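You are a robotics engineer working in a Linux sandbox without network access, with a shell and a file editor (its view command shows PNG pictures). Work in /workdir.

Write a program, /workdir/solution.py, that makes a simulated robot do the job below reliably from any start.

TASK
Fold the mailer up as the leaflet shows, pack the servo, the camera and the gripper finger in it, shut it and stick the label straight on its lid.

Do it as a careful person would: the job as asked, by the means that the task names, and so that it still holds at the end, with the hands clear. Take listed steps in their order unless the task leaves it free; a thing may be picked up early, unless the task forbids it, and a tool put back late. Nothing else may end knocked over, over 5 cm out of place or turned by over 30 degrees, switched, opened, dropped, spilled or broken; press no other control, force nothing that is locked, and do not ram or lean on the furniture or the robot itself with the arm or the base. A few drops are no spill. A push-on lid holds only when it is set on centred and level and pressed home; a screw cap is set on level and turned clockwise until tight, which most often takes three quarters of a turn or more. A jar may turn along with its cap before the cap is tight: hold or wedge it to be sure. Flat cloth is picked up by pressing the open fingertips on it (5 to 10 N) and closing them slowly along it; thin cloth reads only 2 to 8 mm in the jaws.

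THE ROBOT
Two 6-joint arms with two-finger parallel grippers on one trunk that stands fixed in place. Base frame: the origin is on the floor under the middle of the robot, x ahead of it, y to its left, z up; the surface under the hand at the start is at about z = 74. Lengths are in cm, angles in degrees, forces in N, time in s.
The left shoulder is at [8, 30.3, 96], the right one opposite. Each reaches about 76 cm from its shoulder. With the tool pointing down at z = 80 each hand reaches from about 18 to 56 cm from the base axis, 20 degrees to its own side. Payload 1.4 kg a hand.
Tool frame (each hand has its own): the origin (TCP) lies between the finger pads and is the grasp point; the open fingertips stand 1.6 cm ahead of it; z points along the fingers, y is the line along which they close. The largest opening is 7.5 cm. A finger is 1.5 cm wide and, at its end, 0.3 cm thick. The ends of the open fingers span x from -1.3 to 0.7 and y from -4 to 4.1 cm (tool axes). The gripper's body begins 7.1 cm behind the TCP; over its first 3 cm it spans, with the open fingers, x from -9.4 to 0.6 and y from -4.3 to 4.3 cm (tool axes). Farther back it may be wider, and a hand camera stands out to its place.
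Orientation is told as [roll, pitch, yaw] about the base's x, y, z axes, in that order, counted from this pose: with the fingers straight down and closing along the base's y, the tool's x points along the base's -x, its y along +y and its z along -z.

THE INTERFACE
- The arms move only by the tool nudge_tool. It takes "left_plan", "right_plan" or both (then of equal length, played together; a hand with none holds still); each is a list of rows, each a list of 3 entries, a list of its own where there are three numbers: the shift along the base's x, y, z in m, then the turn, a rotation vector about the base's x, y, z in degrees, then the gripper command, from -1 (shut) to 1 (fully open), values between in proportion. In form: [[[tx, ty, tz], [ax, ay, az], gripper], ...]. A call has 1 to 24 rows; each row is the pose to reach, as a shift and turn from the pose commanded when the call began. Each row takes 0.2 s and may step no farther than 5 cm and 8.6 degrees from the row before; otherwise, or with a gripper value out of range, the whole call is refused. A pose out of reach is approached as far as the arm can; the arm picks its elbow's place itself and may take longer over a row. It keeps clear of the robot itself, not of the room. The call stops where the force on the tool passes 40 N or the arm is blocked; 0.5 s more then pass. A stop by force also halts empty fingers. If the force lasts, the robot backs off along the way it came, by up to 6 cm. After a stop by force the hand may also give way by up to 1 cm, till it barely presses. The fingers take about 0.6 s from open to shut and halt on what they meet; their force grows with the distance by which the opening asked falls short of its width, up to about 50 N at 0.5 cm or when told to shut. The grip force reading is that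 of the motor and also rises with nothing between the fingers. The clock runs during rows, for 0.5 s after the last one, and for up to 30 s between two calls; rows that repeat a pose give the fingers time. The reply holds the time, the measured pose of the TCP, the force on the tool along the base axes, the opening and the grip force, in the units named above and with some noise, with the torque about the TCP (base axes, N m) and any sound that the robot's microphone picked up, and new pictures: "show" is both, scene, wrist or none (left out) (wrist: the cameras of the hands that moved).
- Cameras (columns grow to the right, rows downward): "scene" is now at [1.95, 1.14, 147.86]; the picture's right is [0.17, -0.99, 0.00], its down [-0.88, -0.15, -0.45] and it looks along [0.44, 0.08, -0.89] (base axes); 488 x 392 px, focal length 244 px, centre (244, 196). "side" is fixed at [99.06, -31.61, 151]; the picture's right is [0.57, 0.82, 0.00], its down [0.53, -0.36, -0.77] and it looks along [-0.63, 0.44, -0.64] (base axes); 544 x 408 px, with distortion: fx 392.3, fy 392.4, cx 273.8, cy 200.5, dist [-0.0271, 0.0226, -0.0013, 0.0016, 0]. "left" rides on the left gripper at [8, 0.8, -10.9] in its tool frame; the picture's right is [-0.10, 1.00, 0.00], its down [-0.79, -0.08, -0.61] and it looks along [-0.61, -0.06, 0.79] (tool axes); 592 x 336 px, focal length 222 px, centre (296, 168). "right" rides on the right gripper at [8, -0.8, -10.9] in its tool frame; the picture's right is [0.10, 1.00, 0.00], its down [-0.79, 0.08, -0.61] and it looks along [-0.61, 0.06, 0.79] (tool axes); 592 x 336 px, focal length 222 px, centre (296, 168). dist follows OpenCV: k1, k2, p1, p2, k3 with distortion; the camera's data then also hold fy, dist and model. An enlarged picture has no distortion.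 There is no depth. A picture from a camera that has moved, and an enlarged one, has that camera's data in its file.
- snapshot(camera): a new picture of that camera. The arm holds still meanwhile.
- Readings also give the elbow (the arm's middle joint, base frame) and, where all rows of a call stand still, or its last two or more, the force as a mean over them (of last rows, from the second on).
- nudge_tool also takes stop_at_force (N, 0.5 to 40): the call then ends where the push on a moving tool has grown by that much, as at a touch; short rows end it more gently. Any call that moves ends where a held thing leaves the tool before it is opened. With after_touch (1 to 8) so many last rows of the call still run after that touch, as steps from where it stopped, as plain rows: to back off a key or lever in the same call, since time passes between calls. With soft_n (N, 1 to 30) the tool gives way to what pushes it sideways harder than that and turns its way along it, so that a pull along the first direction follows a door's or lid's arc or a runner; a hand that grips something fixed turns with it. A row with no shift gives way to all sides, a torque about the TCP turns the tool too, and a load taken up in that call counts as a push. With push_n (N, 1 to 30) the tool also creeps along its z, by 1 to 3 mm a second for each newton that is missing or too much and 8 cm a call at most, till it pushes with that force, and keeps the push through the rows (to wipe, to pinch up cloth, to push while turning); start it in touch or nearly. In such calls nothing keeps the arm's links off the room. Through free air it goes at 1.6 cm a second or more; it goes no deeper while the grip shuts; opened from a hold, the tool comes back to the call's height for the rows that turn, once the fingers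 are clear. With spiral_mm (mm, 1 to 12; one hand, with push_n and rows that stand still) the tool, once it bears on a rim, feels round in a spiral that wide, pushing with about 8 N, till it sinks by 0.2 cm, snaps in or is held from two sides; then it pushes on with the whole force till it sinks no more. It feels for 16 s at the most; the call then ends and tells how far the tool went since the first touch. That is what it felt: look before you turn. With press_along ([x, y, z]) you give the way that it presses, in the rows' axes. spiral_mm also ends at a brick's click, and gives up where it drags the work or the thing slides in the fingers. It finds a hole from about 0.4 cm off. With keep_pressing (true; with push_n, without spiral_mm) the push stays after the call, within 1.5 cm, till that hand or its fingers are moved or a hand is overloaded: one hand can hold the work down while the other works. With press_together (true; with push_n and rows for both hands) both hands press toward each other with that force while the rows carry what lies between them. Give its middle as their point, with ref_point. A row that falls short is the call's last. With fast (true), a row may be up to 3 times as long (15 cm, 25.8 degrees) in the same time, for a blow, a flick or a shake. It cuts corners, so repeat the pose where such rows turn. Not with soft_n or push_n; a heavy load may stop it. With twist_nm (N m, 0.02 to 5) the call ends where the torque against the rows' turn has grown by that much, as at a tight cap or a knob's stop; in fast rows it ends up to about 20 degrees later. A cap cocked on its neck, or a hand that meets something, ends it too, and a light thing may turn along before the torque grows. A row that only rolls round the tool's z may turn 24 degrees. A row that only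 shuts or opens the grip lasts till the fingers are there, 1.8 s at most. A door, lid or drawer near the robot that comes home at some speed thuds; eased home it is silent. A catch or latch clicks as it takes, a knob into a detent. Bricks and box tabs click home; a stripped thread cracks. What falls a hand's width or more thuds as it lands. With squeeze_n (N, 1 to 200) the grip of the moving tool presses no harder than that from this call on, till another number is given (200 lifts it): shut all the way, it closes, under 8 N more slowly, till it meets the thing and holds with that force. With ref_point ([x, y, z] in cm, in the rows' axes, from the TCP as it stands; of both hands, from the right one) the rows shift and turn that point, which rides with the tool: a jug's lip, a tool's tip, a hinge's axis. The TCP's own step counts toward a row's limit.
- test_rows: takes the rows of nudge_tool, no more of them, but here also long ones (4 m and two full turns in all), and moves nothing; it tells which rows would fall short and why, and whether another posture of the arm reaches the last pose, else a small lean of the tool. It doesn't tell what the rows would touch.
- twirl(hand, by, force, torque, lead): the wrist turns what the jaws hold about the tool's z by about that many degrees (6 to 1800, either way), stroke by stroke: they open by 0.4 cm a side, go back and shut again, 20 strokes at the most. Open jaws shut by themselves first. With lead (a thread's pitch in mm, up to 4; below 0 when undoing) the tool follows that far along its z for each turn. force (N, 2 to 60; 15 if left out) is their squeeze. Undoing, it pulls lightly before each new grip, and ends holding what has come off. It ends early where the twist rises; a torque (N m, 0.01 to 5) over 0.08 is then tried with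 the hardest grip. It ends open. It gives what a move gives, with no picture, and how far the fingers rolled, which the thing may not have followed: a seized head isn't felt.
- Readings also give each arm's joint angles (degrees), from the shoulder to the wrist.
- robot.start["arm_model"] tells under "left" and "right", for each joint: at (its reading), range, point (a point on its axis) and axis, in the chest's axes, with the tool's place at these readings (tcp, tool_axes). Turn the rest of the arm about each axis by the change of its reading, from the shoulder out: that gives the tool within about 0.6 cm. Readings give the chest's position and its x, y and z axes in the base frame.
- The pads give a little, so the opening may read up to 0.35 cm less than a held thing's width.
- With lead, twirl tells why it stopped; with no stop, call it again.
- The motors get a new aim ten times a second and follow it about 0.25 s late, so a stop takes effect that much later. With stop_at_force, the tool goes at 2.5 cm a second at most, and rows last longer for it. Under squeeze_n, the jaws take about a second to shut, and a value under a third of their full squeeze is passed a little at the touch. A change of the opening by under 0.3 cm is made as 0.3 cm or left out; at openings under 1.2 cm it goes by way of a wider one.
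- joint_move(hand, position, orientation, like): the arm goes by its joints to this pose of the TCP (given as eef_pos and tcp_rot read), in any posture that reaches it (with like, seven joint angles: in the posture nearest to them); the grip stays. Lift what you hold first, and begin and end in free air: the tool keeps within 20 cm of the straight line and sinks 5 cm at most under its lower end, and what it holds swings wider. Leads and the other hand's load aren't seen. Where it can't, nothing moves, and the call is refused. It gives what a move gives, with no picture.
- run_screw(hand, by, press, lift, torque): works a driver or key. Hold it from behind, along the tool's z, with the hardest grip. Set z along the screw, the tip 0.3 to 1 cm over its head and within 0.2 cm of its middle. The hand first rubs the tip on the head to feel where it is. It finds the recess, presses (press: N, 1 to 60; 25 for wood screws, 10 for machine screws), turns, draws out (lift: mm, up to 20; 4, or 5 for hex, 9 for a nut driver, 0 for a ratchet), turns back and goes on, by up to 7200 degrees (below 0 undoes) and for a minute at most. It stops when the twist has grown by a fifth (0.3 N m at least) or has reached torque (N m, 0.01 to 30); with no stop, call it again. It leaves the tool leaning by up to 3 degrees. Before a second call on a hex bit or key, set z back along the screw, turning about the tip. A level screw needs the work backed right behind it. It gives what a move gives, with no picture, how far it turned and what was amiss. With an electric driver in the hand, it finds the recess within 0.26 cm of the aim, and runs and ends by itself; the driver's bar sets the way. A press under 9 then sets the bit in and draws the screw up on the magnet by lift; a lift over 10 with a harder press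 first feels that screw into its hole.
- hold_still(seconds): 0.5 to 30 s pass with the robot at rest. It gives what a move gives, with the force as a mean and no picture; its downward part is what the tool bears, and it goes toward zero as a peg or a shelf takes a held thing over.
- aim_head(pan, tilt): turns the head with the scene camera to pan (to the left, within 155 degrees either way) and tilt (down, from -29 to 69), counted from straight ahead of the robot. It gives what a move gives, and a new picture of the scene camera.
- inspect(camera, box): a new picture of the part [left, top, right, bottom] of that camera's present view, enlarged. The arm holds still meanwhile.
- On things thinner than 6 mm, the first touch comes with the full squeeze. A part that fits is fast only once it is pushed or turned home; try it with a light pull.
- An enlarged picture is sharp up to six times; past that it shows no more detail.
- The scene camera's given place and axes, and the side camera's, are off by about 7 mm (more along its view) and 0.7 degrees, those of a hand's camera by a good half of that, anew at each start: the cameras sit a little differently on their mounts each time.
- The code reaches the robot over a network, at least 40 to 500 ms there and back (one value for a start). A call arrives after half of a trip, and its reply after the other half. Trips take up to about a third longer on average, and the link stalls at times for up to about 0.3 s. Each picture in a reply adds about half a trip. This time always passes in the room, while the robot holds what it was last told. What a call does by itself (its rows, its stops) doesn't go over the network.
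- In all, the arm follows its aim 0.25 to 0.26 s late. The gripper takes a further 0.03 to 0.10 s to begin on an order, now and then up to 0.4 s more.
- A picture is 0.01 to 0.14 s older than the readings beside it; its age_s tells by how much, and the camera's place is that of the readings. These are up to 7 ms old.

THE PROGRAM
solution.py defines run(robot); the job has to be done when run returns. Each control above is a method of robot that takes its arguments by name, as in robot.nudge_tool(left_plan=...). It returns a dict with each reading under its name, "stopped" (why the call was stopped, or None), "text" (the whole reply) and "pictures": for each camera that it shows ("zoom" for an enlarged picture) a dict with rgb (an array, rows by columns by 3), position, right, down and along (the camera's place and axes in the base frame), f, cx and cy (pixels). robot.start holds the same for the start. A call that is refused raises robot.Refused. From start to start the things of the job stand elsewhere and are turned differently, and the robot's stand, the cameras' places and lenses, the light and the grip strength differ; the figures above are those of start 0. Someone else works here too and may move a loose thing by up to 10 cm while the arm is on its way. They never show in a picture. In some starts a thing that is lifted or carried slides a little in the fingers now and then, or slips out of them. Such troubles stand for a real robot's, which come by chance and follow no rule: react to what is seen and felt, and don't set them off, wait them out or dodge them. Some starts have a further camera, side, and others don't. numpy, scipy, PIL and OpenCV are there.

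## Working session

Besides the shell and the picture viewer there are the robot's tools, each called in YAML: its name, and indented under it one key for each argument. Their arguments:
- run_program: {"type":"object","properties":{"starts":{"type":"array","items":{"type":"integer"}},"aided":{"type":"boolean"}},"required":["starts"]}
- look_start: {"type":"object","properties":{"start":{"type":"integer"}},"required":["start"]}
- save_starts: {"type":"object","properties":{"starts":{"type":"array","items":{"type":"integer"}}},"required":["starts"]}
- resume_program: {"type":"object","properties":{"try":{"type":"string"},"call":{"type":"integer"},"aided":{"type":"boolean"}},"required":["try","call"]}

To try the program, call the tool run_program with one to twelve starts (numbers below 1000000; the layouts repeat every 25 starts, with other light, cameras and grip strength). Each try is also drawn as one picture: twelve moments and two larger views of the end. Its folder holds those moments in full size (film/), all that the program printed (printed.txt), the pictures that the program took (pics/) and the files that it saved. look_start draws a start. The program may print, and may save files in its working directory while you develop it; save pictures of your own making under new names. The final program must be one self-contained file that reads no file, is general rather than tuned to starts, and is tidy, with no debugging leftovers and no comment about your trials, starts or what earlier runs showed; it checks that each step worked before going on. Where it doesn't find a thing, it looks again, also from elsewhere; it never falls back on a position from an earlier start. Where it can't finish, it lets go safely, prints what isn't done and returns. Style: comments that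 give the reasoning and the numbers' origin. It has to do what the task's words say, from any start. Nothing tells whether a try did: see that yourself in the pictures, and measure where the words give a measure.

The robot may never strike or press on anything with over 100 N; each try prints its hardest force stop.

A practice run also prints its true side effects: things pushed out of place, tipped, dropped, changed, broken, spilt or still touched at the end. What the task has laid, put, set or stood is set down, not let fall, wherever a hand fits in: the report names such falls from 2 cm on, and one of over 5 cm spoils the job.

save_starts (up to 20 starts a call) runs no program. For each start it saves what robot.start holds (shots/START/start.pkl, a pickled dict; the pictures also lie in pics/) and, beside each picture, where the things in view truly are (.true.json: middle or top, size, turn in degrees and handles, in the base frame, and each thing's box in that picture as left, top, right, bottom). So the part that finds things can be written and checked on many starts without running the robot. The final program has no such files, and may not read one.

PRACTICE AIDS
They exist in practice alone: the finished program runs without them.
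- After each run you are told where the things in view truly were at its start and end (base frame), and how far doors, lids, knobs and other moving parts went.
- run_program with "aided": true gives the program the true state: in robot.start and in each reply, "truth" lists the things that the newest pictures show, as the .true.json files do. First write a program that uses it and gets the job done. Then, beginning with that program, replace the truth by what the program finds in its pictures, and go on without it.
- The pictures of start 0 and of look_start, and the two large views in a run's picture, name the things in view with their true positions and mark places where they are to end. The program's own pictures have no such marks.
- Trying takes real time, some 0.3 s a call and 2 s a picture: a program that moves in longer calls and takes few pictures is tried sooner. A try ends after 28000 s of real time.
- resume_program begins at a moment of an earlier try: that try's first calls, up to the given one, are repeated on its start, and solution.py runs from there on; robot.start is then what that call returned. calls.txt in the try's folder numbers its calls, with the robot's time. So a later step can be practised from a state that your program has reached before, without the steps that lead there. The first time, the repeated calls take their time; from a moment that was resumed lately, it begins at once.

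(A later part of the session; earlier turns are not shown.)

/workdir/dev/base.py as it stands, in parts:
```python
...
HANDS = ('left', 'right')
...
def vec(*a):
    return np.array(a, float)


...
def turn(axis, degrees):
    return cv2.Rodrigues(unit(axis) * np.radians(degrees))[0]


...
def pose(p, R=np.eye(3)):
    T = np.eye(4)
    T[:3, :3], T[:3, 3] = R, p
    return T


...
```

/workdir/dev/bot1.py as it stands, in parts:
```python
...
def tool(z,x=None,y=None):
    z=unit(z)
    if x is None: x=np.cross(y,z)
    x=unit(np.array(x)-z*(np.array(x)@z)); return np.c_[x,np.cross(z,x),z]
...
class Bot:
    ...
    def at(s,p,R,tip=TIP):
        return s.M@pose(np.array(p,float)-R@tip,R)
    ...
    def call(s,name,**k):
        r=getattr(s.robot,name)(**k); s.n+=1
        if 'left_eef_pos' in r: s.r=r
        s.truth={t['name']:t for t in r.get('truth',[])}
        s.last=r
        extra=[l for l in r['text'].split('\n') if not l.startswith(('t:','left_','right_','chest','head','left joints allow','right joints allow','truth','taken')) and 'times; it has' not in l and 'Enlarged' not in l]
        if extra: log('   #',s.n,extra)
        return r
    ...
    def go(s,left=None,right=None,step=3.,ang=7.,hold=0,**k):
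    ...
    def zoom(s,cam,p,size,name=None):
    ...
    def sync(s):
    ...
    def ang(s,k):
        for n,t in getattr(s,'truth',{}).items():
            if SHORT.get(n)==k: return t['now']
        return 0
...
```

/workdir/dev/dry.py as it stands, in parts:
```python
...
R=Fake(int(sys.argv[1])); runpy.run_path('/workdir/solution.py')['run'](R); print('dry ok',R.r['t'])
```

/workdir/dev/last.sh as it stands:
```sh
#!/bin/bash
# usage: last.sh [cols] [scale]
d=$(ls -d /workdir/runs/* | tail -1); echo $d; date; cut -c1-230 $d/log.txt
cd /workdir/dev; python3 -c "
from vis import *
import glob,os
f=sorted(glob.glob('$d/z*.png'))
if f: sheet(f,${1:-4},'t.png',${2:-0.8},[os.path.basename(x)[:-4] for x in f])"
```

View /workdir/dev/t.png

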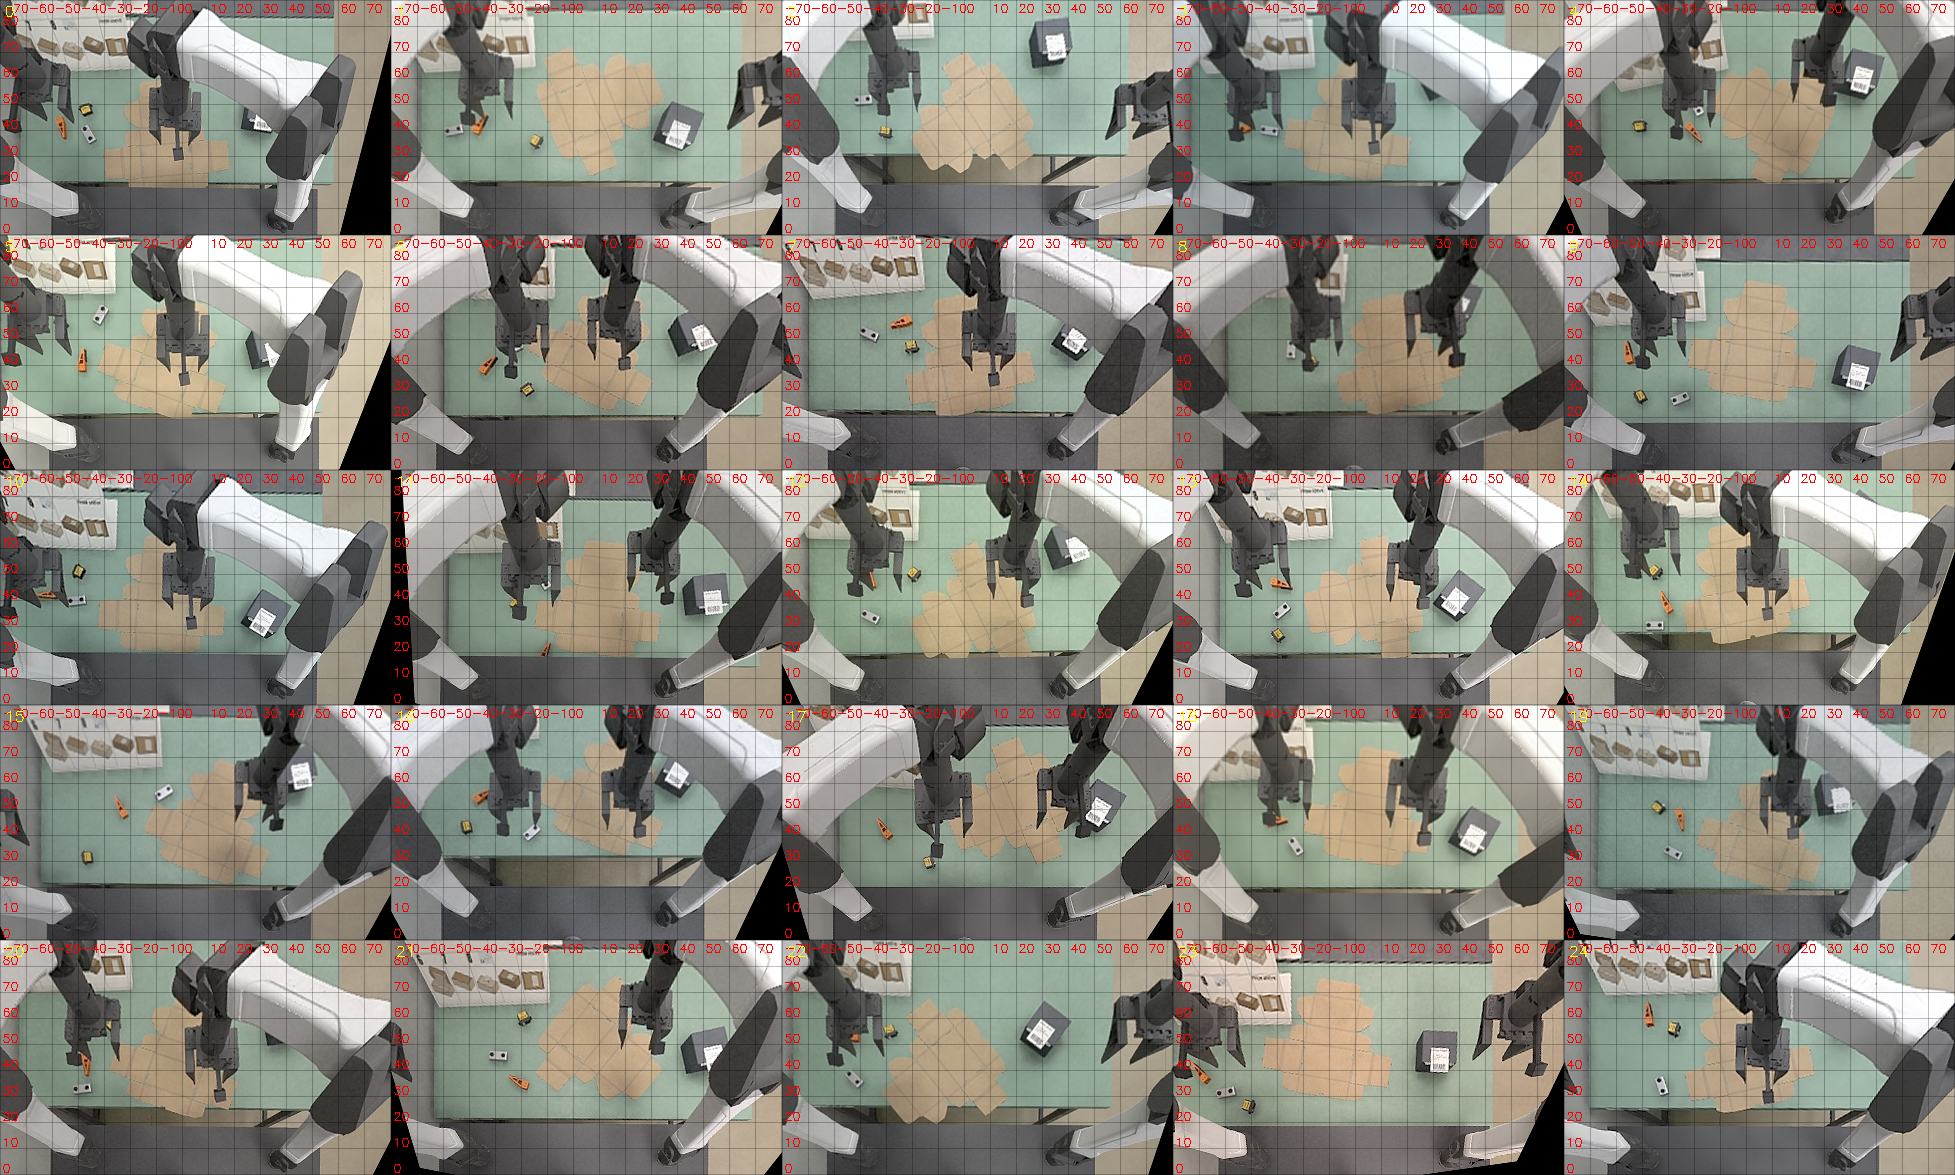

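```bash
cd /workdir/dev; cat > e13.py <<'EOF'
OFFS={'left':vec(0.82,-0.67,1.67,-2.29,1.29,0.36),'right':vec(-0.67,0.52,-0.3,0.51,-0.91,-4.87)}
SG={'left':-1,'right':1}
def run(robot):
    b=Bot(robot,robot.start,OFFS); b.M=pose([41.5,-2.2,74.0],turn([0,0,1],-100.2))
    gap=2; g=gap/3.75-1; f=9; AL=8
    def fr(h,al):
        a=np.radians(al); R=tool([-SG[h]*np.sin(a),0,-np.cos(a)],x=[0,-1,0]); return R,vec(0.05,SG[h]*np.sign(R[0,1])*gap/2,1.6)
    def both(u,z,F=(0,0),**k):
        b.go(**{h:(b.at([SG[h]*u,-9,z],*fr(h,AL)),g,[-SG[h]*F[0],0,F[1]]) for h in HANDS},**k)
    def show(tag):
        for h in HANDS: b.show(tag,[h],fr(h,AL)[1])
    both(16.6,12); both(16.6,1.8); both(16.6,0,(0,-4),step=0.35); show('down')
    both(15.2,0,(2,-4),step=0.35); both(15.1,0,(f,-3),step=0.35); show('push')
    for an in (5,10,15,20,25,30,35,40,50,60,70):
        t=np.radians(an)
        both(9.4+5.7*np.cos(t),5.7*np.sin(t),(f*np.cos(t)+3*np.sin(t),-f*np.sin(t)+3*np.cos(t)),step=0.35); show(f'arc{an}')
        if an>15 and max(b.ang('Lfe'),b.ang('Rfe'))<2: break
    b.zoom('scene',[0,0,2],60)
    both(14,7,step=1); show('off'); both(16,10); show('off')
    b.call('hold_still',seconds=2); show('2s')
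    b.call('hold_still',seconds=10); show('12s')
    b.zoom('scene',[0,0,2],60)
EOF
cat base.py bot1.py e13.py > ../solution.py; python3 dry.py 9
```

```text
dry ok 17.9
```

run_program:
  starts: [9]
  aided: true

```text
start 9: the program ran to its end; ended at 40 s after 22 calls; force stops 0; side effects: none; picture: runs/019_start9/film.png
truly, at the start (base frame, cm): mailer middle [41.5, -2.2, 74.1], turned -100.0 degrees; servo middle [28.5, 40.4, 74.9], turned 28.0 degrees; mailer inside top [41.9, -2.3, 74.3], turned -100.0 degrees; camera middle [27.8, 25.1, 74.9], turned 112.0 degrees; gripper finger middle [45.3, 44.8, 74.9], turned 16.0 degrees; label middle [33.0, -38.2, 81.5], turned -105.0 degrees; mailer left front ear middle [34.4, 11.6, 74.1], turned to -0.0 degrees (shut 90.0, open 0.0); label feeder middle [37.1, -39.3, 77.7], turned -105.0 degrees; mailer left inner wall middle [45.2, 18.1, 74.1], turned to 0.0 degrees (shut 90.0, open 0.0); mailer left wall top middle [44.5, 14.5, 74.1], turned to 0.0 degrees (shut 90.0, open 0.0); mailer left outer wall middle [43.9, 10.8, 74.1], turned to 0.0 degrees (shut 90.0, open 0.0); mailer front wall middle [32.1, -0.5, 74.1], turned to 0.0 degrees (shut 90.0, open 0.0); mailer left back ear middle [53.0, 8.2, 74.1], turned to 0.0 degrees (shut 90.0, open 0.0); mailer right inner wall middle [37.8, -22.5, 74.1], turned to 0.0 degrees (shut 90.0, open 0.0); mailer right wall top middle [38.5, -18.9, 74.1], turned to 0.0 degrees (shut 90.0, open 0.0); mailer back wall middle [50.9, -3.9, 74.1], turned to -0.0 degrees (shut 90.0, open 0.0)
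truly, at the end (base frame, cm): mailer middle [41.8, -2.2, 74.2], turned -100.0 degrees; servo middle [28.5, 40.4, 74.9], turned 28.0 degrees; mailer inside top [42.2, -2.2, 74.3], turned -100.0 degrees; camera middle [27.8, 25.1, 74.9], turned 112.0 degrees; gripper finger middle [45.3, 44.8, 74.9], turned 16.0 degrees; label middle [33.0, -38.2, 81.5], turned -105.0 degrees; mailer right front ear middle [30.4, -12.1, 75.7], turned to 33.9 degrees (shut 90.0, open 0.0); mailer left front ear middle [34.6, 11.0, 75.8], turned to 36.3 degrees (shut 90.0, open 0.0); mailer right wall top middle [38.8, -18.9, 74.2], turned to -0.0 degrees (shut 90.0, open 0.0); mailer right outer wall middle [39.5, -15.2, 74.2], turned to 0.0 degrees (shut 90.0, open 0.0); mailer left outer wall middle [44.1, 10.9, 74.2], turned to 0.0 degrees (shut 90.0, open 0.0); mailer left wall top middle [44.8, 14.6, 74.2], turned to -0.0 degrees (shut 90.0, open 0.0); mailer right inner wall middle [38.2, -22.5, 74.2], turned to -0.0 degrees (shut 90.0, open 0.0); mailer left inner wall middle [45.4, 18.2, 74.2], turned to -0.0 degrees (shut 90.0, open 0.0); mailer front wall middle [32.4, -0.5, 74.2], turned to 0.0 degrees (shut 90.0, open 0.0); mailer right back ear middle [48.9, -15.9, 74.2], turned to 0.0 degrees (shut 90.0, open 0.0)
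truly, parts that move: mailer left front ear turns from 90 (shut) to 0 (open) degrees: -0 at the start, -0 to 70.3 on the way, 36.3 at the end; mailer left inner wall turns from 90 (shut) to 0 (open) degrees: 0 at the start, 0 to 0 on the way, -0 at the end; mailer left wall top turns from 90 (shut) to 0 (open) degrees: 0 at the start, 0 to 0 on the way, -0 at the end; mailer left outer wall turns from 90 (shut) to 0 (open) degrees: 0 at the start, 0 to 0 on the way, 0 at the end; mailer front wall turns from 90 (shut) to 0 (open) degrees: 0 at the start, 0 to 0.1 on the way, 0 at the end; mailer left back ear turns from 90 (shut) to 0 (open) degrees: 0 at the start, 0 to 0 on the way, 0 at the end; mailer right inner wall turns from 90 (shut) to 0 (open) degrees: 0 at the start, 0 to 0 on the way, -0 at the end; mailer right wall top turns from 90 (shut) to 0 (open) degrees: 0 at the start, 0 to 0 on the way, -0 at the end
```

```bash
cd /workdir; bash dev/last.sh 4 0.7
```

```text
/workdir/runs/019_start9
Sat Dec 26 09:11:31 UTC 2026
3 down l t 6.5 tip [-16.83  -9.    -0.22] F [ 0.1 -1.3  1.9] gap 2.0  M=[41.5, -2.2, 74.2],-100.0,0
3 down r t 6.5 tip [17.03 -8.97 -0.12] F [ 0.7 -0.9  2.5] gap 2.0  M=[41.5, -2.2, 74.2],-100.0,0
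5 push l t 12.1 tip [-14.88  -9.17  -0.16] F [-8.  -0.2  0.9] gap 2.07  M=[41.8, -2.2, 74.2],-100.0,0
5 push r t 12.1 tip [14.9  -8.77 -0.05] F [ 8.2 -1.7  1.8] gap 2.08  M=[41.8, -2.2, 74.2],-100.0,0
6 arc5 l t 13.7 tip [-14.87  -9.2    0.31] F [-8.7 -0.1  0. ] gap 2.09 Lfe=3.7 Rfe=2.3 M=[41.7, -2.2, 74.2],-100.0,0
6 arc5 r t 13.7 tip [14.83 -8.81  0.29] F [ 8.7  0.6 -1.1] gap 2.09 Lfe=3.7 Rfe=2.3 M=[41.7, -2.2, 74.2],-100.0,0
7 arc10 l t 14.8 tip [-14.86  -9.21   0.73] F [-8.4 -0.4 -0.8] gap 2.08 Lfe=8.6 Rfe=6.6 M=[41.8, -2.1, 74.2],-100.0,0
7 arc10 r t 14.8 tip [14.79 -8.77  0.69] F [ 9.4  0.5 -0.5] gap 2.08 Lfe=8.6 Rfe=6.6 M=[41.8, -2.1, 74.2],-100.0,0
8 arc15 l t 15.9 tip [-14.82  -9.21   1.01] F [-8.7  0.2 -0.7] gap 2.07 Lfe=11.4 Rfe=11.5 M=[41.8, -2.1, 74.2],-100.0,0
8 arc15 r t 15.9 tip [14.72 -8.73  1.18] F [ 8.4 -0.3 -1.2] gap 2.08 Lfe=11.4 Rfe=11.5 M=[41.8, -2.1, 74.2],-100.0,0
9 arc20 l t 17.0 tip [-14.7  -9.2   1.5] F [-8.4  0.5 -0.4] gap 2.07 Lfe=16.7 Rfe=15.3 M=[41.8, -2.1, 74.2],-100.0,0
9 arc20 r t 17.0 tip [14.63 -8.74  1.53] F [ 9.1 -0.2 -0.9] gap 2.08 Lfe=16.7 Rfe=15.3 M=[41.8, -2.1, 74.2],-100.0,0
10 arc25 l t 17.9 tip [-14.55  -9.15   2.06] F [-9.2  1.5  1.1] gap 2.08 Lfe=22.6 Rfe=19.9 M=[41.8, -2.1, 74.2],-100.0,0
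10 arc25 r t 17.9 tip [14.46 -8.77  1.96] F [8.3 0.7 1.1] gap 2.08 Lfe=22.6 Rfe=19.9 M=[41.8, -2.1, 74.2],-100.0,0
11 arc30 l t 18.7 tip [-14.42  -9.17   2.36] F [-8.6 -0.5  2.8] gap 2.08 Lfe=26.1 Rfe=26.1 M=[41.8, -2.1, 74.2],-100.0,0
11 arc30 r t 18.7 tip [14.23 -8.78  2.56] F [ 9.2 -0.7  2.1] gap 2.08 Lfe=26.1 Rfe=26.1 M=[41.8, -2.1, 74.2],-100.0,0
12 arc35 l t 19.6 tip [-14.19  -9.17   2.78] F [-9.7 -1.1  3.4] gap 2.08 Lfe=31 Rfe=31.2 M=[41.8, -2.1, 74.2],-100.0,0
12 arc35 r t 19.6 tip [14.01 -8.75  2.96] F [9.2 0.7 2.8] gap 2.08 Lfe=31 Rfe=31.2 M=[41.8, -2.1, 74.2],-100.0,0
13 arc40 l t 20.5 tip [-13.83  -9.19   3.36] F [-8.2  0.7  3.6] gap 2.07 Lfe=37.7 Rfe=37.3 M=[41.8, -2.1, 74.2],-100.0,0
13 arc40 r t 20.5 tip [13.68 -8.75  3.49] F [ 8.8 -1.2  4.2] gap 2.07 Lfe=37.7 Rfe=37.3 M=[41.8, -2.1, 74.2],-100.0,0
14 arc50 l t 21.6 tip [-13.28  -9.18   3.99] F [-8.3 -0.4  5.9] gap 2.06 Lfe=46.5 Rfe=46.7 M=[41.8, -2.1, 74.2],-100.0,0
14 arc50 r t 21.6 tip [13.08 -8.73  4.22] F [6.9 0.1 5. ] gap 2.06 Lfe=46.5 Rfe=46.7 M=[41.8, -2.1, 74.2],-100.0,0
15 arc60 l t 22.4 tip [-12.51  -9.18   4.64] F [-6.9  1.3  8.1] gap 2.05 Lfe=57.2 Rfe=58.7 M=[41.8, -2.1, 74.2],-100.0,0
15 arc60 r t 22.4 tip [12.18 -8.75  4.89] F [ 7.7 -1.6  7.1] gap 2.05 Lfe=57.2 Rfe=58.7 M=[41.8, -2.1, 74.2],-100.0,0
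16 arc70 l t 23.3 tip [-11.47  -9.14   5.21] F [-4.9  0.6 10.3] gap 2.04 Lfe=70.1 Rfe=70.1 M=[41.8, -2.1, 74.2],-100.0,0
16 arc70 r t 23.3 tip [11.26 -8.77  5.39] F [4.8 0.2 9.7] gap 2.04 Lfe=70.1 Rfe=70.1 M=[41.8, -2.1, 74.2],-100.0,0
17 pic 1 None Lfe=70.3 Rfe=70.1 M=[41.8, -2.1, 74.2],-100.0,0
18 off l t 25.5 tip [-13.83  -9.25   6.67] F [ 0.8  2.6 -0.4] gap 2.0 Lfe=36.3 Rfe=33.9 M=[41.8, -2.2, 74.2],-100.0,0
18 off r t 25.5 tip [13.79 -8.96  6.77] F [-1.4  1.3 -0.8] gap 2.0 Lfe=36.3 Rfe=33.9 M=[41.8, -2.2, 74.2],-100.0,0
19 off l t 26.6 tip [-15.74  -9.29   9.69] F [ 0.8  0.8 -1.2] gap 2.0 Lfe=36.3 Rfe=33.9 M=[41.8, -2.2, 74.2],-100.0,0
19 off r t 26.6 tip [16.14 -9.26  9.65] F [ 0.1  0.2 -0.4] gap 2.0 Lfe=36.3 Rfe=33.9 M=[41.8, -2.2, 74.2],-100.0,0
20 2s l t 29.2 tip [-15.74  -9.27   9.7 ] F [-0.4 -0.3 -0.6] gap 2.0 Lfe=36.3 Rfe=33.9 M=[41.8, -2.2, 74.2],-100.0,0
20 2s r t 29.2 tip [16.13 -9.23  9.65] F [-0.1 -0.9 -0.7] gap 2.0 Lfe=36.3 Rfe=33.9 M=[41.8, -2.2, 74.2],-100.0,0
21 12s l t 39.9 tip [-15.77  -9.2    9.76] F [0.4 0.2 0. ] gap 2.0 Lfe=36.3 Rfe=33.9 M=[41.8, -2.2, 74.2],-100.0,0
21 12s r t 39.9 tip [16.1  -9.17  9.72] F [-0.2  0.1 -1.4] gap 2.0 Lfe=36.3 Rfe=33.9 M=[41.8, -2.2, 74.2],-100.0,0
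22 pic 2 None Lfe=36.3 Rfe=33.9 M=[41.8, -2.2, 74.2],-100.0,0
```

```bash
cd /workdir/dev; cat >> bot1.py <<'EOF'
def resume(robot,run,start,offs):
    import glob
    d=glob.glob(f'/workdir/runs/{run:03d}_*')[0]
    S=pickle.load(open(d+'/states.pkl','rb')); st=pickle.load(open(f'/workdir/shots/{start}/start.pkl','rb'))
    k=min(S,key=lambda k:sum(np.abs(S[k][0][h][:3,3]-robot.start[h+'_eef_pos']).sum() for h in HANDS)) if CALL is None else max(k for k in S if k<=CALL)
    b=Bot(robot,st,offs,S[k]); b.n=CALL or k; b.last=robot.start; b.truth={t['name']:t for t in robot.start.get('truth',[])}
    return b
EOF
cat > e14.py <<'EOF'
OFFS={'left':vec(0.82,-0.67,1.67,-2.29,1.29,0.36),'right':vec(-0.67,0.52,-0.3,0.51,-0.91,-4.87)}
SG={'left':-1,'right':1}
CALL=19
def run(robot):
    b=resume(robot,19,9,OFFS); b.sync()
    def fr(h):
        a=np.radians(20); R=tool([-SG[h]*np.sin(a),0,-np.cos(a)],x=[0,-1,0]); return R,vec(0.05,-SG[h]*np.sign(R[0,1])*0.4,1.6)
    def both(pts,**k):
        b.go(**{h:[(b.at([SG[h]*u,-9.3,z],*fr(h)),-1) for u,z in pts] for h in HANDS},**k)
    def pt(an):
        t=np.radians(an)
        return (9.5+5.3*np.cos(t)-0.3*max(0,np.cos(t)),0.15+5.3*np.sin(t)-1*min(1,np.sin(t)*2))
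    both([(17,7),(16.5,2),(15,1.8)])
    for an in (70,90,110,125,140,140):
        ts=list(np.arange(40,an,10))+[an]
        both([pt(t) for t in ts],step=1); b.show(f'arc{an}',['right'],fr('right')[1])
        both([pt(t) for t in ts[::-1]]+[(15,1.8)],step=0.7); b.show(f'back',['right'],fr('right')[1])
    both([(16,5),(16,9)])
EOF
cat base.py bot1.py e14.py > ../solution.py; cat ../runs/019_start9/calls.txt | tail -8
```

```text
15 22.4 s nudge_tool
16 23.3 s nudge_tool
17 23.5 s inspect
18 25.5 s nudge_tool
19 26.6 s nudge_tool
20 29.2 s hold_still
21 39.9 s hold_still
22 40.1 s inspect
```

resume_program:
  try: "019_start9"
  call: 19
  aided: true

```text
start 9: the program ran to its end; ended at 72 s after 14 calls; force stops 0; side effects: none; picture: runs/020_start9/film.png
truly, at the start (base frame, cm): mailer middle [41.5, -2.2, 74.1], turned -100.0 degrees; servo middle [28.5, 40.4, 74.9], turned 28.0 degrees; mailer inside top [41.9, -2.3, 74.3], turned -100.0 degrees; camera middle [27.8, 25.1, 74.9], turned 112.0 degrees; gripper finger middle [45.3, 44.8, 74.9], turned 16.0 degrees; label middle [33.0, -38.2, 81.5], turned -105.0 degrees; mailer left front ear middle [34.4, 11.6, 74.1], turned to -0.0 degrees (shut 90.0, open 0.0); label feeder middle [37.1, -39.3, 77.7], turned -105.0 degrees; mailer left inner wall middle [45.2, 18.1, 74.1], turned to 0.0 degrees (shut 90.0, open 0.0); mailer left wall top middle [44.5, 14.5, 74.1], turned to 0.0 degrees (shut 90.0, open 0.0); mailer left outer wall middle [43.9, 10.8, 74.1], turned to 0.0 degrees (shut 90.0, open 0.0); mailer front wall middle [32.1, -0.5, 74.1], turned to 0.0 degrees (shut 90.0, open 0.0); mailer left back ear middle [53.0, 8.2, 74.1], turned to 0.0 degrees (shut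 90.0, open 0.0); mailer right inner wall middle [37.8, -22.5, 74.1], turned to 0.0 degrees (shut 90.0, open 0.0); mailer right wall top middle [38.5, -18.9, 74.1], turned to 0.0 degrees (shut 90.0, open 0.0); mailer back wall middle [50.9, -3.9, 74.1], turned to -0.0 degrees (shut 90.0, open 0.0)
truly, at the end (base frame, cm): mailer middle [42.9, -2.3, 74.1], turned -100.0 degrees; servo middle [28.5, 40.4, 74.9], turned 28.0 degrees; mailer inside top [43.3, -2.4, 74.3], turned -100.0 degrees; camera middle [27.8, 25.1, 74.9], turned 112.0 degrees; gripper finger middle [45.3, 44.8, 74.9], turned 16.0 degrees; label middle [33.0, -38.2, 81.5], turned -105.0 degrees; mailer right front ear middle [31.9, -10.6, 76.9], turned to 80.4 degrees (shut 90.0, open 0.0); mailer left front ear middle [35.3, 9.1, 76.9], turned to 78.5 degrees (shut 90.0, open 0.0); mailer left wall top middle [45.8, 14.4, 74.2], turned to -0.0 degrees (shut 90.0, open 0.0); mailer right wall top middle [40.0, -19.1, 74.2], turned to -0.0 degrees (shut 90.0, open 0.0); mailer left inner wall middle [46.4, 18.0, 74.2], turned to -0.0 degrees (shut 90.0, open 0.0); mailer right outer wall middle [40.7, -15.4, 74.2], turned to 0.0 degrees (shut 90.0, open 0.0); mailer left outer wall middle [45.1, 10.7, 74.2], turned to 0.0 degrees (shut 90.0, open 0.0); mailer right inner wall middle [39.4, -22.7, 74.2], turned to -0.0 degrees (shut 90.0, open 0.0); mailer front wall middle [33.5, -0.7, 74.2], turned to 0.0 degrees (shut 90.0, open 0.0); mailer left back ear middle [54.3, 8.1, 74.2], turned to 0.0 degrees (shut 90.0, open 0.0)
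truly, parts that move: mailer left front ear turns from 90 (shut) to 0 (open) degrees: -0 at the start, -0 to 142.7 on the way, 78.5 at the end; mailer left inner wall turns from 90 (shut) to 0 (open) degrees: 0 at the start, 0 to 0 on the way, -0 at the end; mailer left wall top turns from 90 (shut) to 0 (open) degrees: 0 at the start, 0 to 0 on the way, -0 at the end; mailer left outer wall turns from 90 (shut) to 0 (open) degrees: 0 at the start, 0 to 0 on the way, 0 at the end; mailer front wall turns from 90 (shut) to 0 (open) degrees: 0 at the start, 0 to 0.1 on the way, 0 at the end; mailer left back ear turns from 90 (shut) to 0 (open) degrees: 0 at the start, 0 to 0 on the way, 0 at the end; mailer right inner wall turns from 90 (shut) to 0 (open) degrees: 0 at the start, 0 to 0 on the way, -0 at the end; mailer right wall top turns from 90 (shut) to 0 (open) degrees: 0 at the start, 0 to 0 on the way, -0 at the end
```

```bash
cd /workdir; bash dev/last.sh 4 0.7
```

```text
/workdir/runs/020_start9
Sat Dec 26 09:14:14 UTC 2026
21 arc70 r t 29.9 tip [11.93 -9.62  3.53] F [ 1.   1.3 -0.5] gap 0.0 Lfe=73.2 Rfe=49.5 M=[41.9, -1.3, 74.2],-101.0,0
22 back r t 32.6 tip [14.89 -8.89  1.95] F [-0.9 -0.3  0.4] gap 0.0 Lfe=37.5 Rfe=34.2 M=[42.1, -1.8, 74.1],-101.0,0
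23 arc90 r t 34.7 tip [ 9.99 -9.63  4.24] F [ 0.8 -1.   0.5] gap 0.0 Lfe=81.7 Rfe=79.1 M=[42.1, -2.0, 74.2],-100.0,0
24 back r t 38.2 tip [14.83 -8.91  1.88] F [ 0.6 -0.9 -0.1] gap 0.0 Lfe=41.4 Rfe=39.1 M=[42.4, -2.0, 74.2],-100.0,0
25 arc110 r t 40.7 tip [ 8.35 -9.41  4.23] F [ 2.  -0.7  1.3] gap 0.0 Lfe=105.8 Rfe=102.8 M=[42.6, -2.2, 74.2],-100.0,0
26 back r t 45.0 tip [14.8  -9.06  2.11] F [ 0.6 -1.   1. ] gap 0.0 Lfe=53.8 Rfe=51.9 M=[42.6, -2.3, 74.2],-100.0,0
27 arc125 r t 47.9 tip [ 6.95 -9.51  3.49] F [ 1.5 -0.3  1.3] gap 0.0 Lfe=124 Rfe=125.6 M=[42.7, -2.3, 74.2],-100.0,0
28 back r t 52.9 tip [14.86 -8.88  1.96] F [ 0.4 -0.3  0.7] gap 0.0 Lfe=64.1 Rfe=64.7 M=[42.7, -2.3, 74.1],-100.0,0
29 arc140 r t 56.0 tip [ 5.94 -9.45  2.77] F [ 1.4 -1.   1.3] gap 0.0 Lfe=140.5 Rfe=144.4 M=[42.9, -2.4, 74.2],-100.0,0
30 back r t 61.5 tip [14.9  -9.07  2.02] F [-1.2 -0.7  1.6] gap 0.0 Lfe=73.9 Rfe=75.8 M=[42.9, -2.3, 74.2],-100.0,0
31 arc140 r t 64.6 tip [ 5.86 -9.53  2.64] F [ 0.9 -0.7  1.9] gap 0.0 Lfe=142.7 Rfe=146.2 M=[42.9, -2.3, 74.1],-100.0,0
32 back r t 70.2 tip [14.93 -8.94  2.19] F [-0.9 -0.3  1.3] gap 0.0 Lfe=78.5 Rfe=80.4 M=[42.9, -2.3, 74.1],-100.0,0
```

```bash
cd /workdir/dev; cat > e15.py <<'EOF'
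OFFS={'left':vec(0.82,-0.67,1.67,-2.29,1.29,0.36),'right':vec(-0.67,0.52,-0.3,0.51,-0.91,-4.87)}
SG={'left':-1,'right':1}
CALL=19
def run(robot):
    b=resume(robot,19,9,OFFS); b.sync()
    def fr(h):
        a=np.radians(28); R=tool([-SG[h]*np.sin(a),0,-np.cos(a)],x=[0,-1,0]); return R,vec(0.05,-SG[h]*np.sign(R[0,1])*0.3,1.6)
    def both(pts,F=None,**k):
        b.go(**{h:[(b.at([SG[h]*u,-9.3,z],*fr(h)),-1,F) for u,z in pts] for h in HANDS},**k)
    def pt(an):
        t=np.radians(an)
        return (9.5+5.3*np.cos(t)-0.3*max(0,np.cos(t))+0.9*max(0,-np.cos(t)),0.15+5.3*np.sin(t)-1*min(1,np.sin(t)*2)+(0.5 if an>160 else 0))
    both([(17,7),(16.5,2),(15,1.8)])
    for an,wait in ((100,0),(100,0),(100,0),(100,5),(100,20),(180,0),(180,5)):
        b.sync()
        ts=list(np.arange(40,an,15))+[an]
        both([pt(t) for t in ts],step=1.5); b.show(f'arc{an}',['right'],fr('right')[1])
        if an==180: both([pt(an)],[0,0,-6]); b.show(f'press',['right'],fr('right')[1])
        if wait: b.call('hold_still',seconds=wait); b.show(f'held{wait}',['right'],fr('right')[1])
        both([pt(t) for t in ts[::-1] if t>=55]+[(14.5,2.5)],step=1.5); b.show(f'back',['right'],fr('right')[1])
    b.call('hold_still',seconds=15); b.show(f'later',['right'],fr('right')[1])
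EOF
cat base.py bot1.py e15.py > ../solution.py
```

```text
(no output)
```

resume_program:
  try: "019_start9"
  call: 19
  aided: true

```text
start 9: the program ran to its end; ended at 109 s after 21 calls; force stops 0; side effects: none; picture: runs/021_start9/film.png
truly, at the start (base frame, cm): mailer middle [41.5, -2.2, 74.1], turned -100.0 degrees; servo middle [28.5, 40.4, 74.9], turned 28.0 degrees; mailer inside top [41.9, -2.3, 74.3], turned -100.0 degrees; camera middle [27.8, 25.1, 74.9], turned 112.0 degrees; gripper finger middle [45.3, 44.8, 74.9], turned 16.0 degrees; label middle [33.0, -38.2, 81.5], turned -105.0 degrees; mailer left front ear middle [34.4, 11.6, 74.1], turned to -0.0 degrees (shut 90.0, open 0.0); label feeder middle [37.1, -39.3, 77.7], turned -105.0 degrees; mailer left inner wall middle [45.2, 18.1, 74.1], turned to 0.0 degrees (shut 90.0, open 0.0); mailer left wall top middle [44.5, 14.5, 74.1], turned to 0.0 degrees (shut 90.0, open 0.0); mailer left outer wall middle [43.9, 10.8, 74.1], turned to 0.0 degrees (shut 90.0, open 0.0); mailer front wall middle [32.1, -0.5, 74.1], turned to 0.0 degrees (shut 90.0, open 0.0); mailer left back ear middle [53.0, 8.2, 74.1], turned to 0.0 degrees (shut 90.0, open 0.0); mailer right inner wall middle [37.8, -22.5, 74.1], turned to 0.0 degrees (shut 90.0, open 0.0); mailer right wall top middle [38.5, -18.9, 74.1], turned to 0.0 degrees (shut 90.0, open 0.0); mailer back wall middle [50.9, -3.9, 74.1], turned to -0.0 degrees (shut 90.0, open 0.0)
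truly, at the end (base frame, cm): mailer middle [42.9, -2.0, 74.2], turned -101.0 degrees; servo middle [28.5, 40.4, 74.9], turned 28.0 degrees; mailer inside top [43.2, -2.1, 74.3], turned -101.0 degrees; camera middle [27.8, 25.1, 74.9], turned 112.0 degrees; gripper finger middle [45.3, 44.8, 74.9], turned 16.0 degrees; label middle [33.0, -38.2, 81.5], turned -105.0 degrees; mailer left front ear middle [35.4, 8.5, 76.8], turned to 103.2 degrees (shut 90.0, open 0.0); mailer right front ear middle [31.9, -8.8, 76.8], turned to 103.4 degrees (shut 90.0, open 0.0); mailer right wall top middle [39.5, -18.6, 74.2], turned to -0.0 degrees (shut 90.0, open 0.0); mailer right outer wall middle [40.3, -15.0, 74.2], turned to 0.0 degrees (shut 90.0, open 0.0); mailer left wall top middle [46.2, 14.7, 74.2], turned to -0.0 degrees (shut 90.0, open 0.0); mailer left outer wall middle [45.5, 11.0, 74.2], turned to 0.0 degrees (shut 90.0, open 0.0); mailer right inner wall middle [38.8, -22.2, 74.2], turned to -0.0 degrees (shut 90.0, open 0.0); mailer left inner wall middle [46.9, 18.3, 74.2], turned to -0.0 degrees (shut 90.0, open 0.0); mailer front wall middle [33.5, -0.1, 74.1], turned to 0.0 degrees (shut 90.0, open 0.0); mailer right back ear middle [49.7, -15.8, 74.2], turned to 0.0 degrees (shut 90.0, open 0.0)
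truly, parts that move: mailer left front ear turns from 90 (shut) to 0 (open) degrees: -0 at the start, -0 to 172 on the way, 103.2 at the end; mailer left inner wall turns from 90 (shut) to 0 (open) degrees: 0 at the start, 0 to 0 on the way, -0 at the end; mailer left wall top turns from 90 (shut) to 0 (open) degrees: 0 at the start, 0 to 0 on the way, -0 at the end; mailer left outer wall turns from 90 (shut) to 0 (open) degrees: 0 at the start, 0 to 0.1 on the way, 0 at the end; mailer front wall turns from 90 (shut) to 0 (open) degrees: 0 at the start, 0 to 0 on the way, 0 at the end; mailer left back ear turns from 90 (shut) to 0 (open) degrees: 0 at the start, 0 to 0.1 on the way, 0.1 at the end; mailer right inner wall turns from 90 (shut) to 0 (open) degrees: 0 at the start, 0 to 0 on the way, -0 at the end; mailer right wall top turns from 90 (shut) to 0 (open) degrees: 0 at the start, 0 to 0 on the way, -0 at the end
```

```bash
cd /workdir; bash dev/last.sh 4 0.7
```

```text
/workdir/runs/021_start9
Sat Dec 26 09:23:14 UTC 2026
21 arc100 r t 30.3 tip [ 9.31 -9.49  4.19] F [ 2.  -1.1  0.2] gap 0.0 Lfe=90.7 Rfe=92.6 M=[41.9, -2.1, 74.2],-100.0,0
22 back r t 32.2 tip [14.4  -9.09  2.71] F [-1.3  0.5 -0.6] gap 0.0 Lfe=44.6 Rfe=45.5 M=[42.0, -2.0, 74.2],-100.0,0
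23 arc100 r t 33.9 tip [ 9.15 -9.58  4.23] F [ 1.  -0.8  0.1] gap 0.0 Lfe=91.8 Rfe=94.5 M=[42.1, -2.0, 74.2],-100.0,0
24 back r t 35.8 tip [14.43 -8.97  2.63] F [ 0.7 -1.6  0.3] gap 0.0 Lfe=47.2 Rfe=48.4 M=[42.3, -1.9, 74.2],-101.0,0
25 arc100 r t 37.5 tip [ 9.23 -9.32  4.26] F [ 1.6 -0.5  0.6] gap 0.0 Lfe=89.8 Rfe=97.1 M=[42.4, -2.0, 74.2],-100.0,0
26 back r t 39.4 tip [14.38 -9.18  2.67] F [-0.3 -0.2  0.4] gap 0.0 Lfe=48.3 Rfe=50.9 M=[42.6, -1.8, 74.2],-101.0,0
27 arc100 r t 41.1 tip [ 9.22 -9.47  4.27] F [ 0.8 -0.1  0.7] gap 0.0 Lfe=89.7 Rfe=95.4 M=[42.6, -1.9, 74.2],-101.0,0
28 held5 r t 46.8 tip [ 9.19 -9.47  4.28] F [ 0.8 -0.6  0.5] gap 0.0 Lfe=90.5 Rfe=95.5 M=[42.6, -1.8, 74.2],-101.0,0
29 back r t 48.7 tip [14.6  -9.01  2.73] F [-0.1  0.7  1.2] gap 0.0 Lfe=51.3 Rfe=54.4 M=[42.7, -1.9, 74.2],-101.0,0
30 arc100 r t 50.3 tip [ 9.31 -9.7   4.38] F [ 1.6 -0.4  0.2] gap 0.0 Lfe=89.1 Rfe=96.4 M=[42.7, -2.0, 74.2],-101.0,0
31 held20 r t 71.0 tip [ 9.16 -9.7   4.39] F [ 1.5 -0.4  1.1] gap 0.0 Lfe=90.8 Rfe=97.2 M=[42.7, -2.0, 74.2],-101.0,0
32 back r t 73.1 tip [14.16 -9.1   2.61] F [-0.7 -1.2  0.7] gap 0.0 Lfe=52.1 Rfe=56.6 M=[42.8, -2.0, 74.1],-101.0,0
33 arc180 r t 76.0 tip [ 5.43 -9.64  0.96] F [ 1.8 -0.3  1.8] gap 0.0 Lfe=168.8 Rfe=172 M=[42.8, -2.1, 74.2],-101.0,0
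34 press r t 76.9 tip [ 5.57 -9.6   0.8 ] F [ 1.2 -1.1  8.2] gap 0.0 Lfe=172 Rfe=172 M=[42.8, -2.1, 74.2],-101.0,0
35 back r t 80.2 tip [14.22 -9.13  2.59] F [-0.2 -0.5  0.3] gap 0.0 Lfe=94.1 Rfe=95.4 M=[42.8, -2.1, 74.2],-101.0,0
36 arc180 r t 83.2 tip [ 5.4  -9.46  0.95] F [ 1.5 -1.1  1.1] gap 0.0 Lfe=169.5 Rfe=172 M=[42.9, -2.1, 74.2],-101.0,0
37 press r t 84.0 tip [ 5.52 -9.42  0.79] F [ 1.1 -0.7  5.8] gap 0.0 Lfe=172 Rfe=172 M=[42.9, -2.1, 74.1],-101.0,0
38 held5 r t 89.9 tip [ 5.5  -9.44  0.79] F [ 2.3 -1.1  7.4] gap 0.0 Lfe=172 Rfe=172 M=[42.9, -2.1, 74.2],-101.0,0
39 back r t 93.2 tip [14.54 -9.17  2.58] F [-0.6 -0.7  0.7] gap 0.0 Lfe=103.2 Rfe=103.4 M=[42.9, -2.0, 74.2],-101.0,0
40 later r t 108.8 tip [14.66 -9.19  2.56] F [-1.  -0.1  0.4] gap 0.0 Lfe=103.2 Rfe=103.4 M=[42.9, -2.0, 74.2],-101.0,0
```

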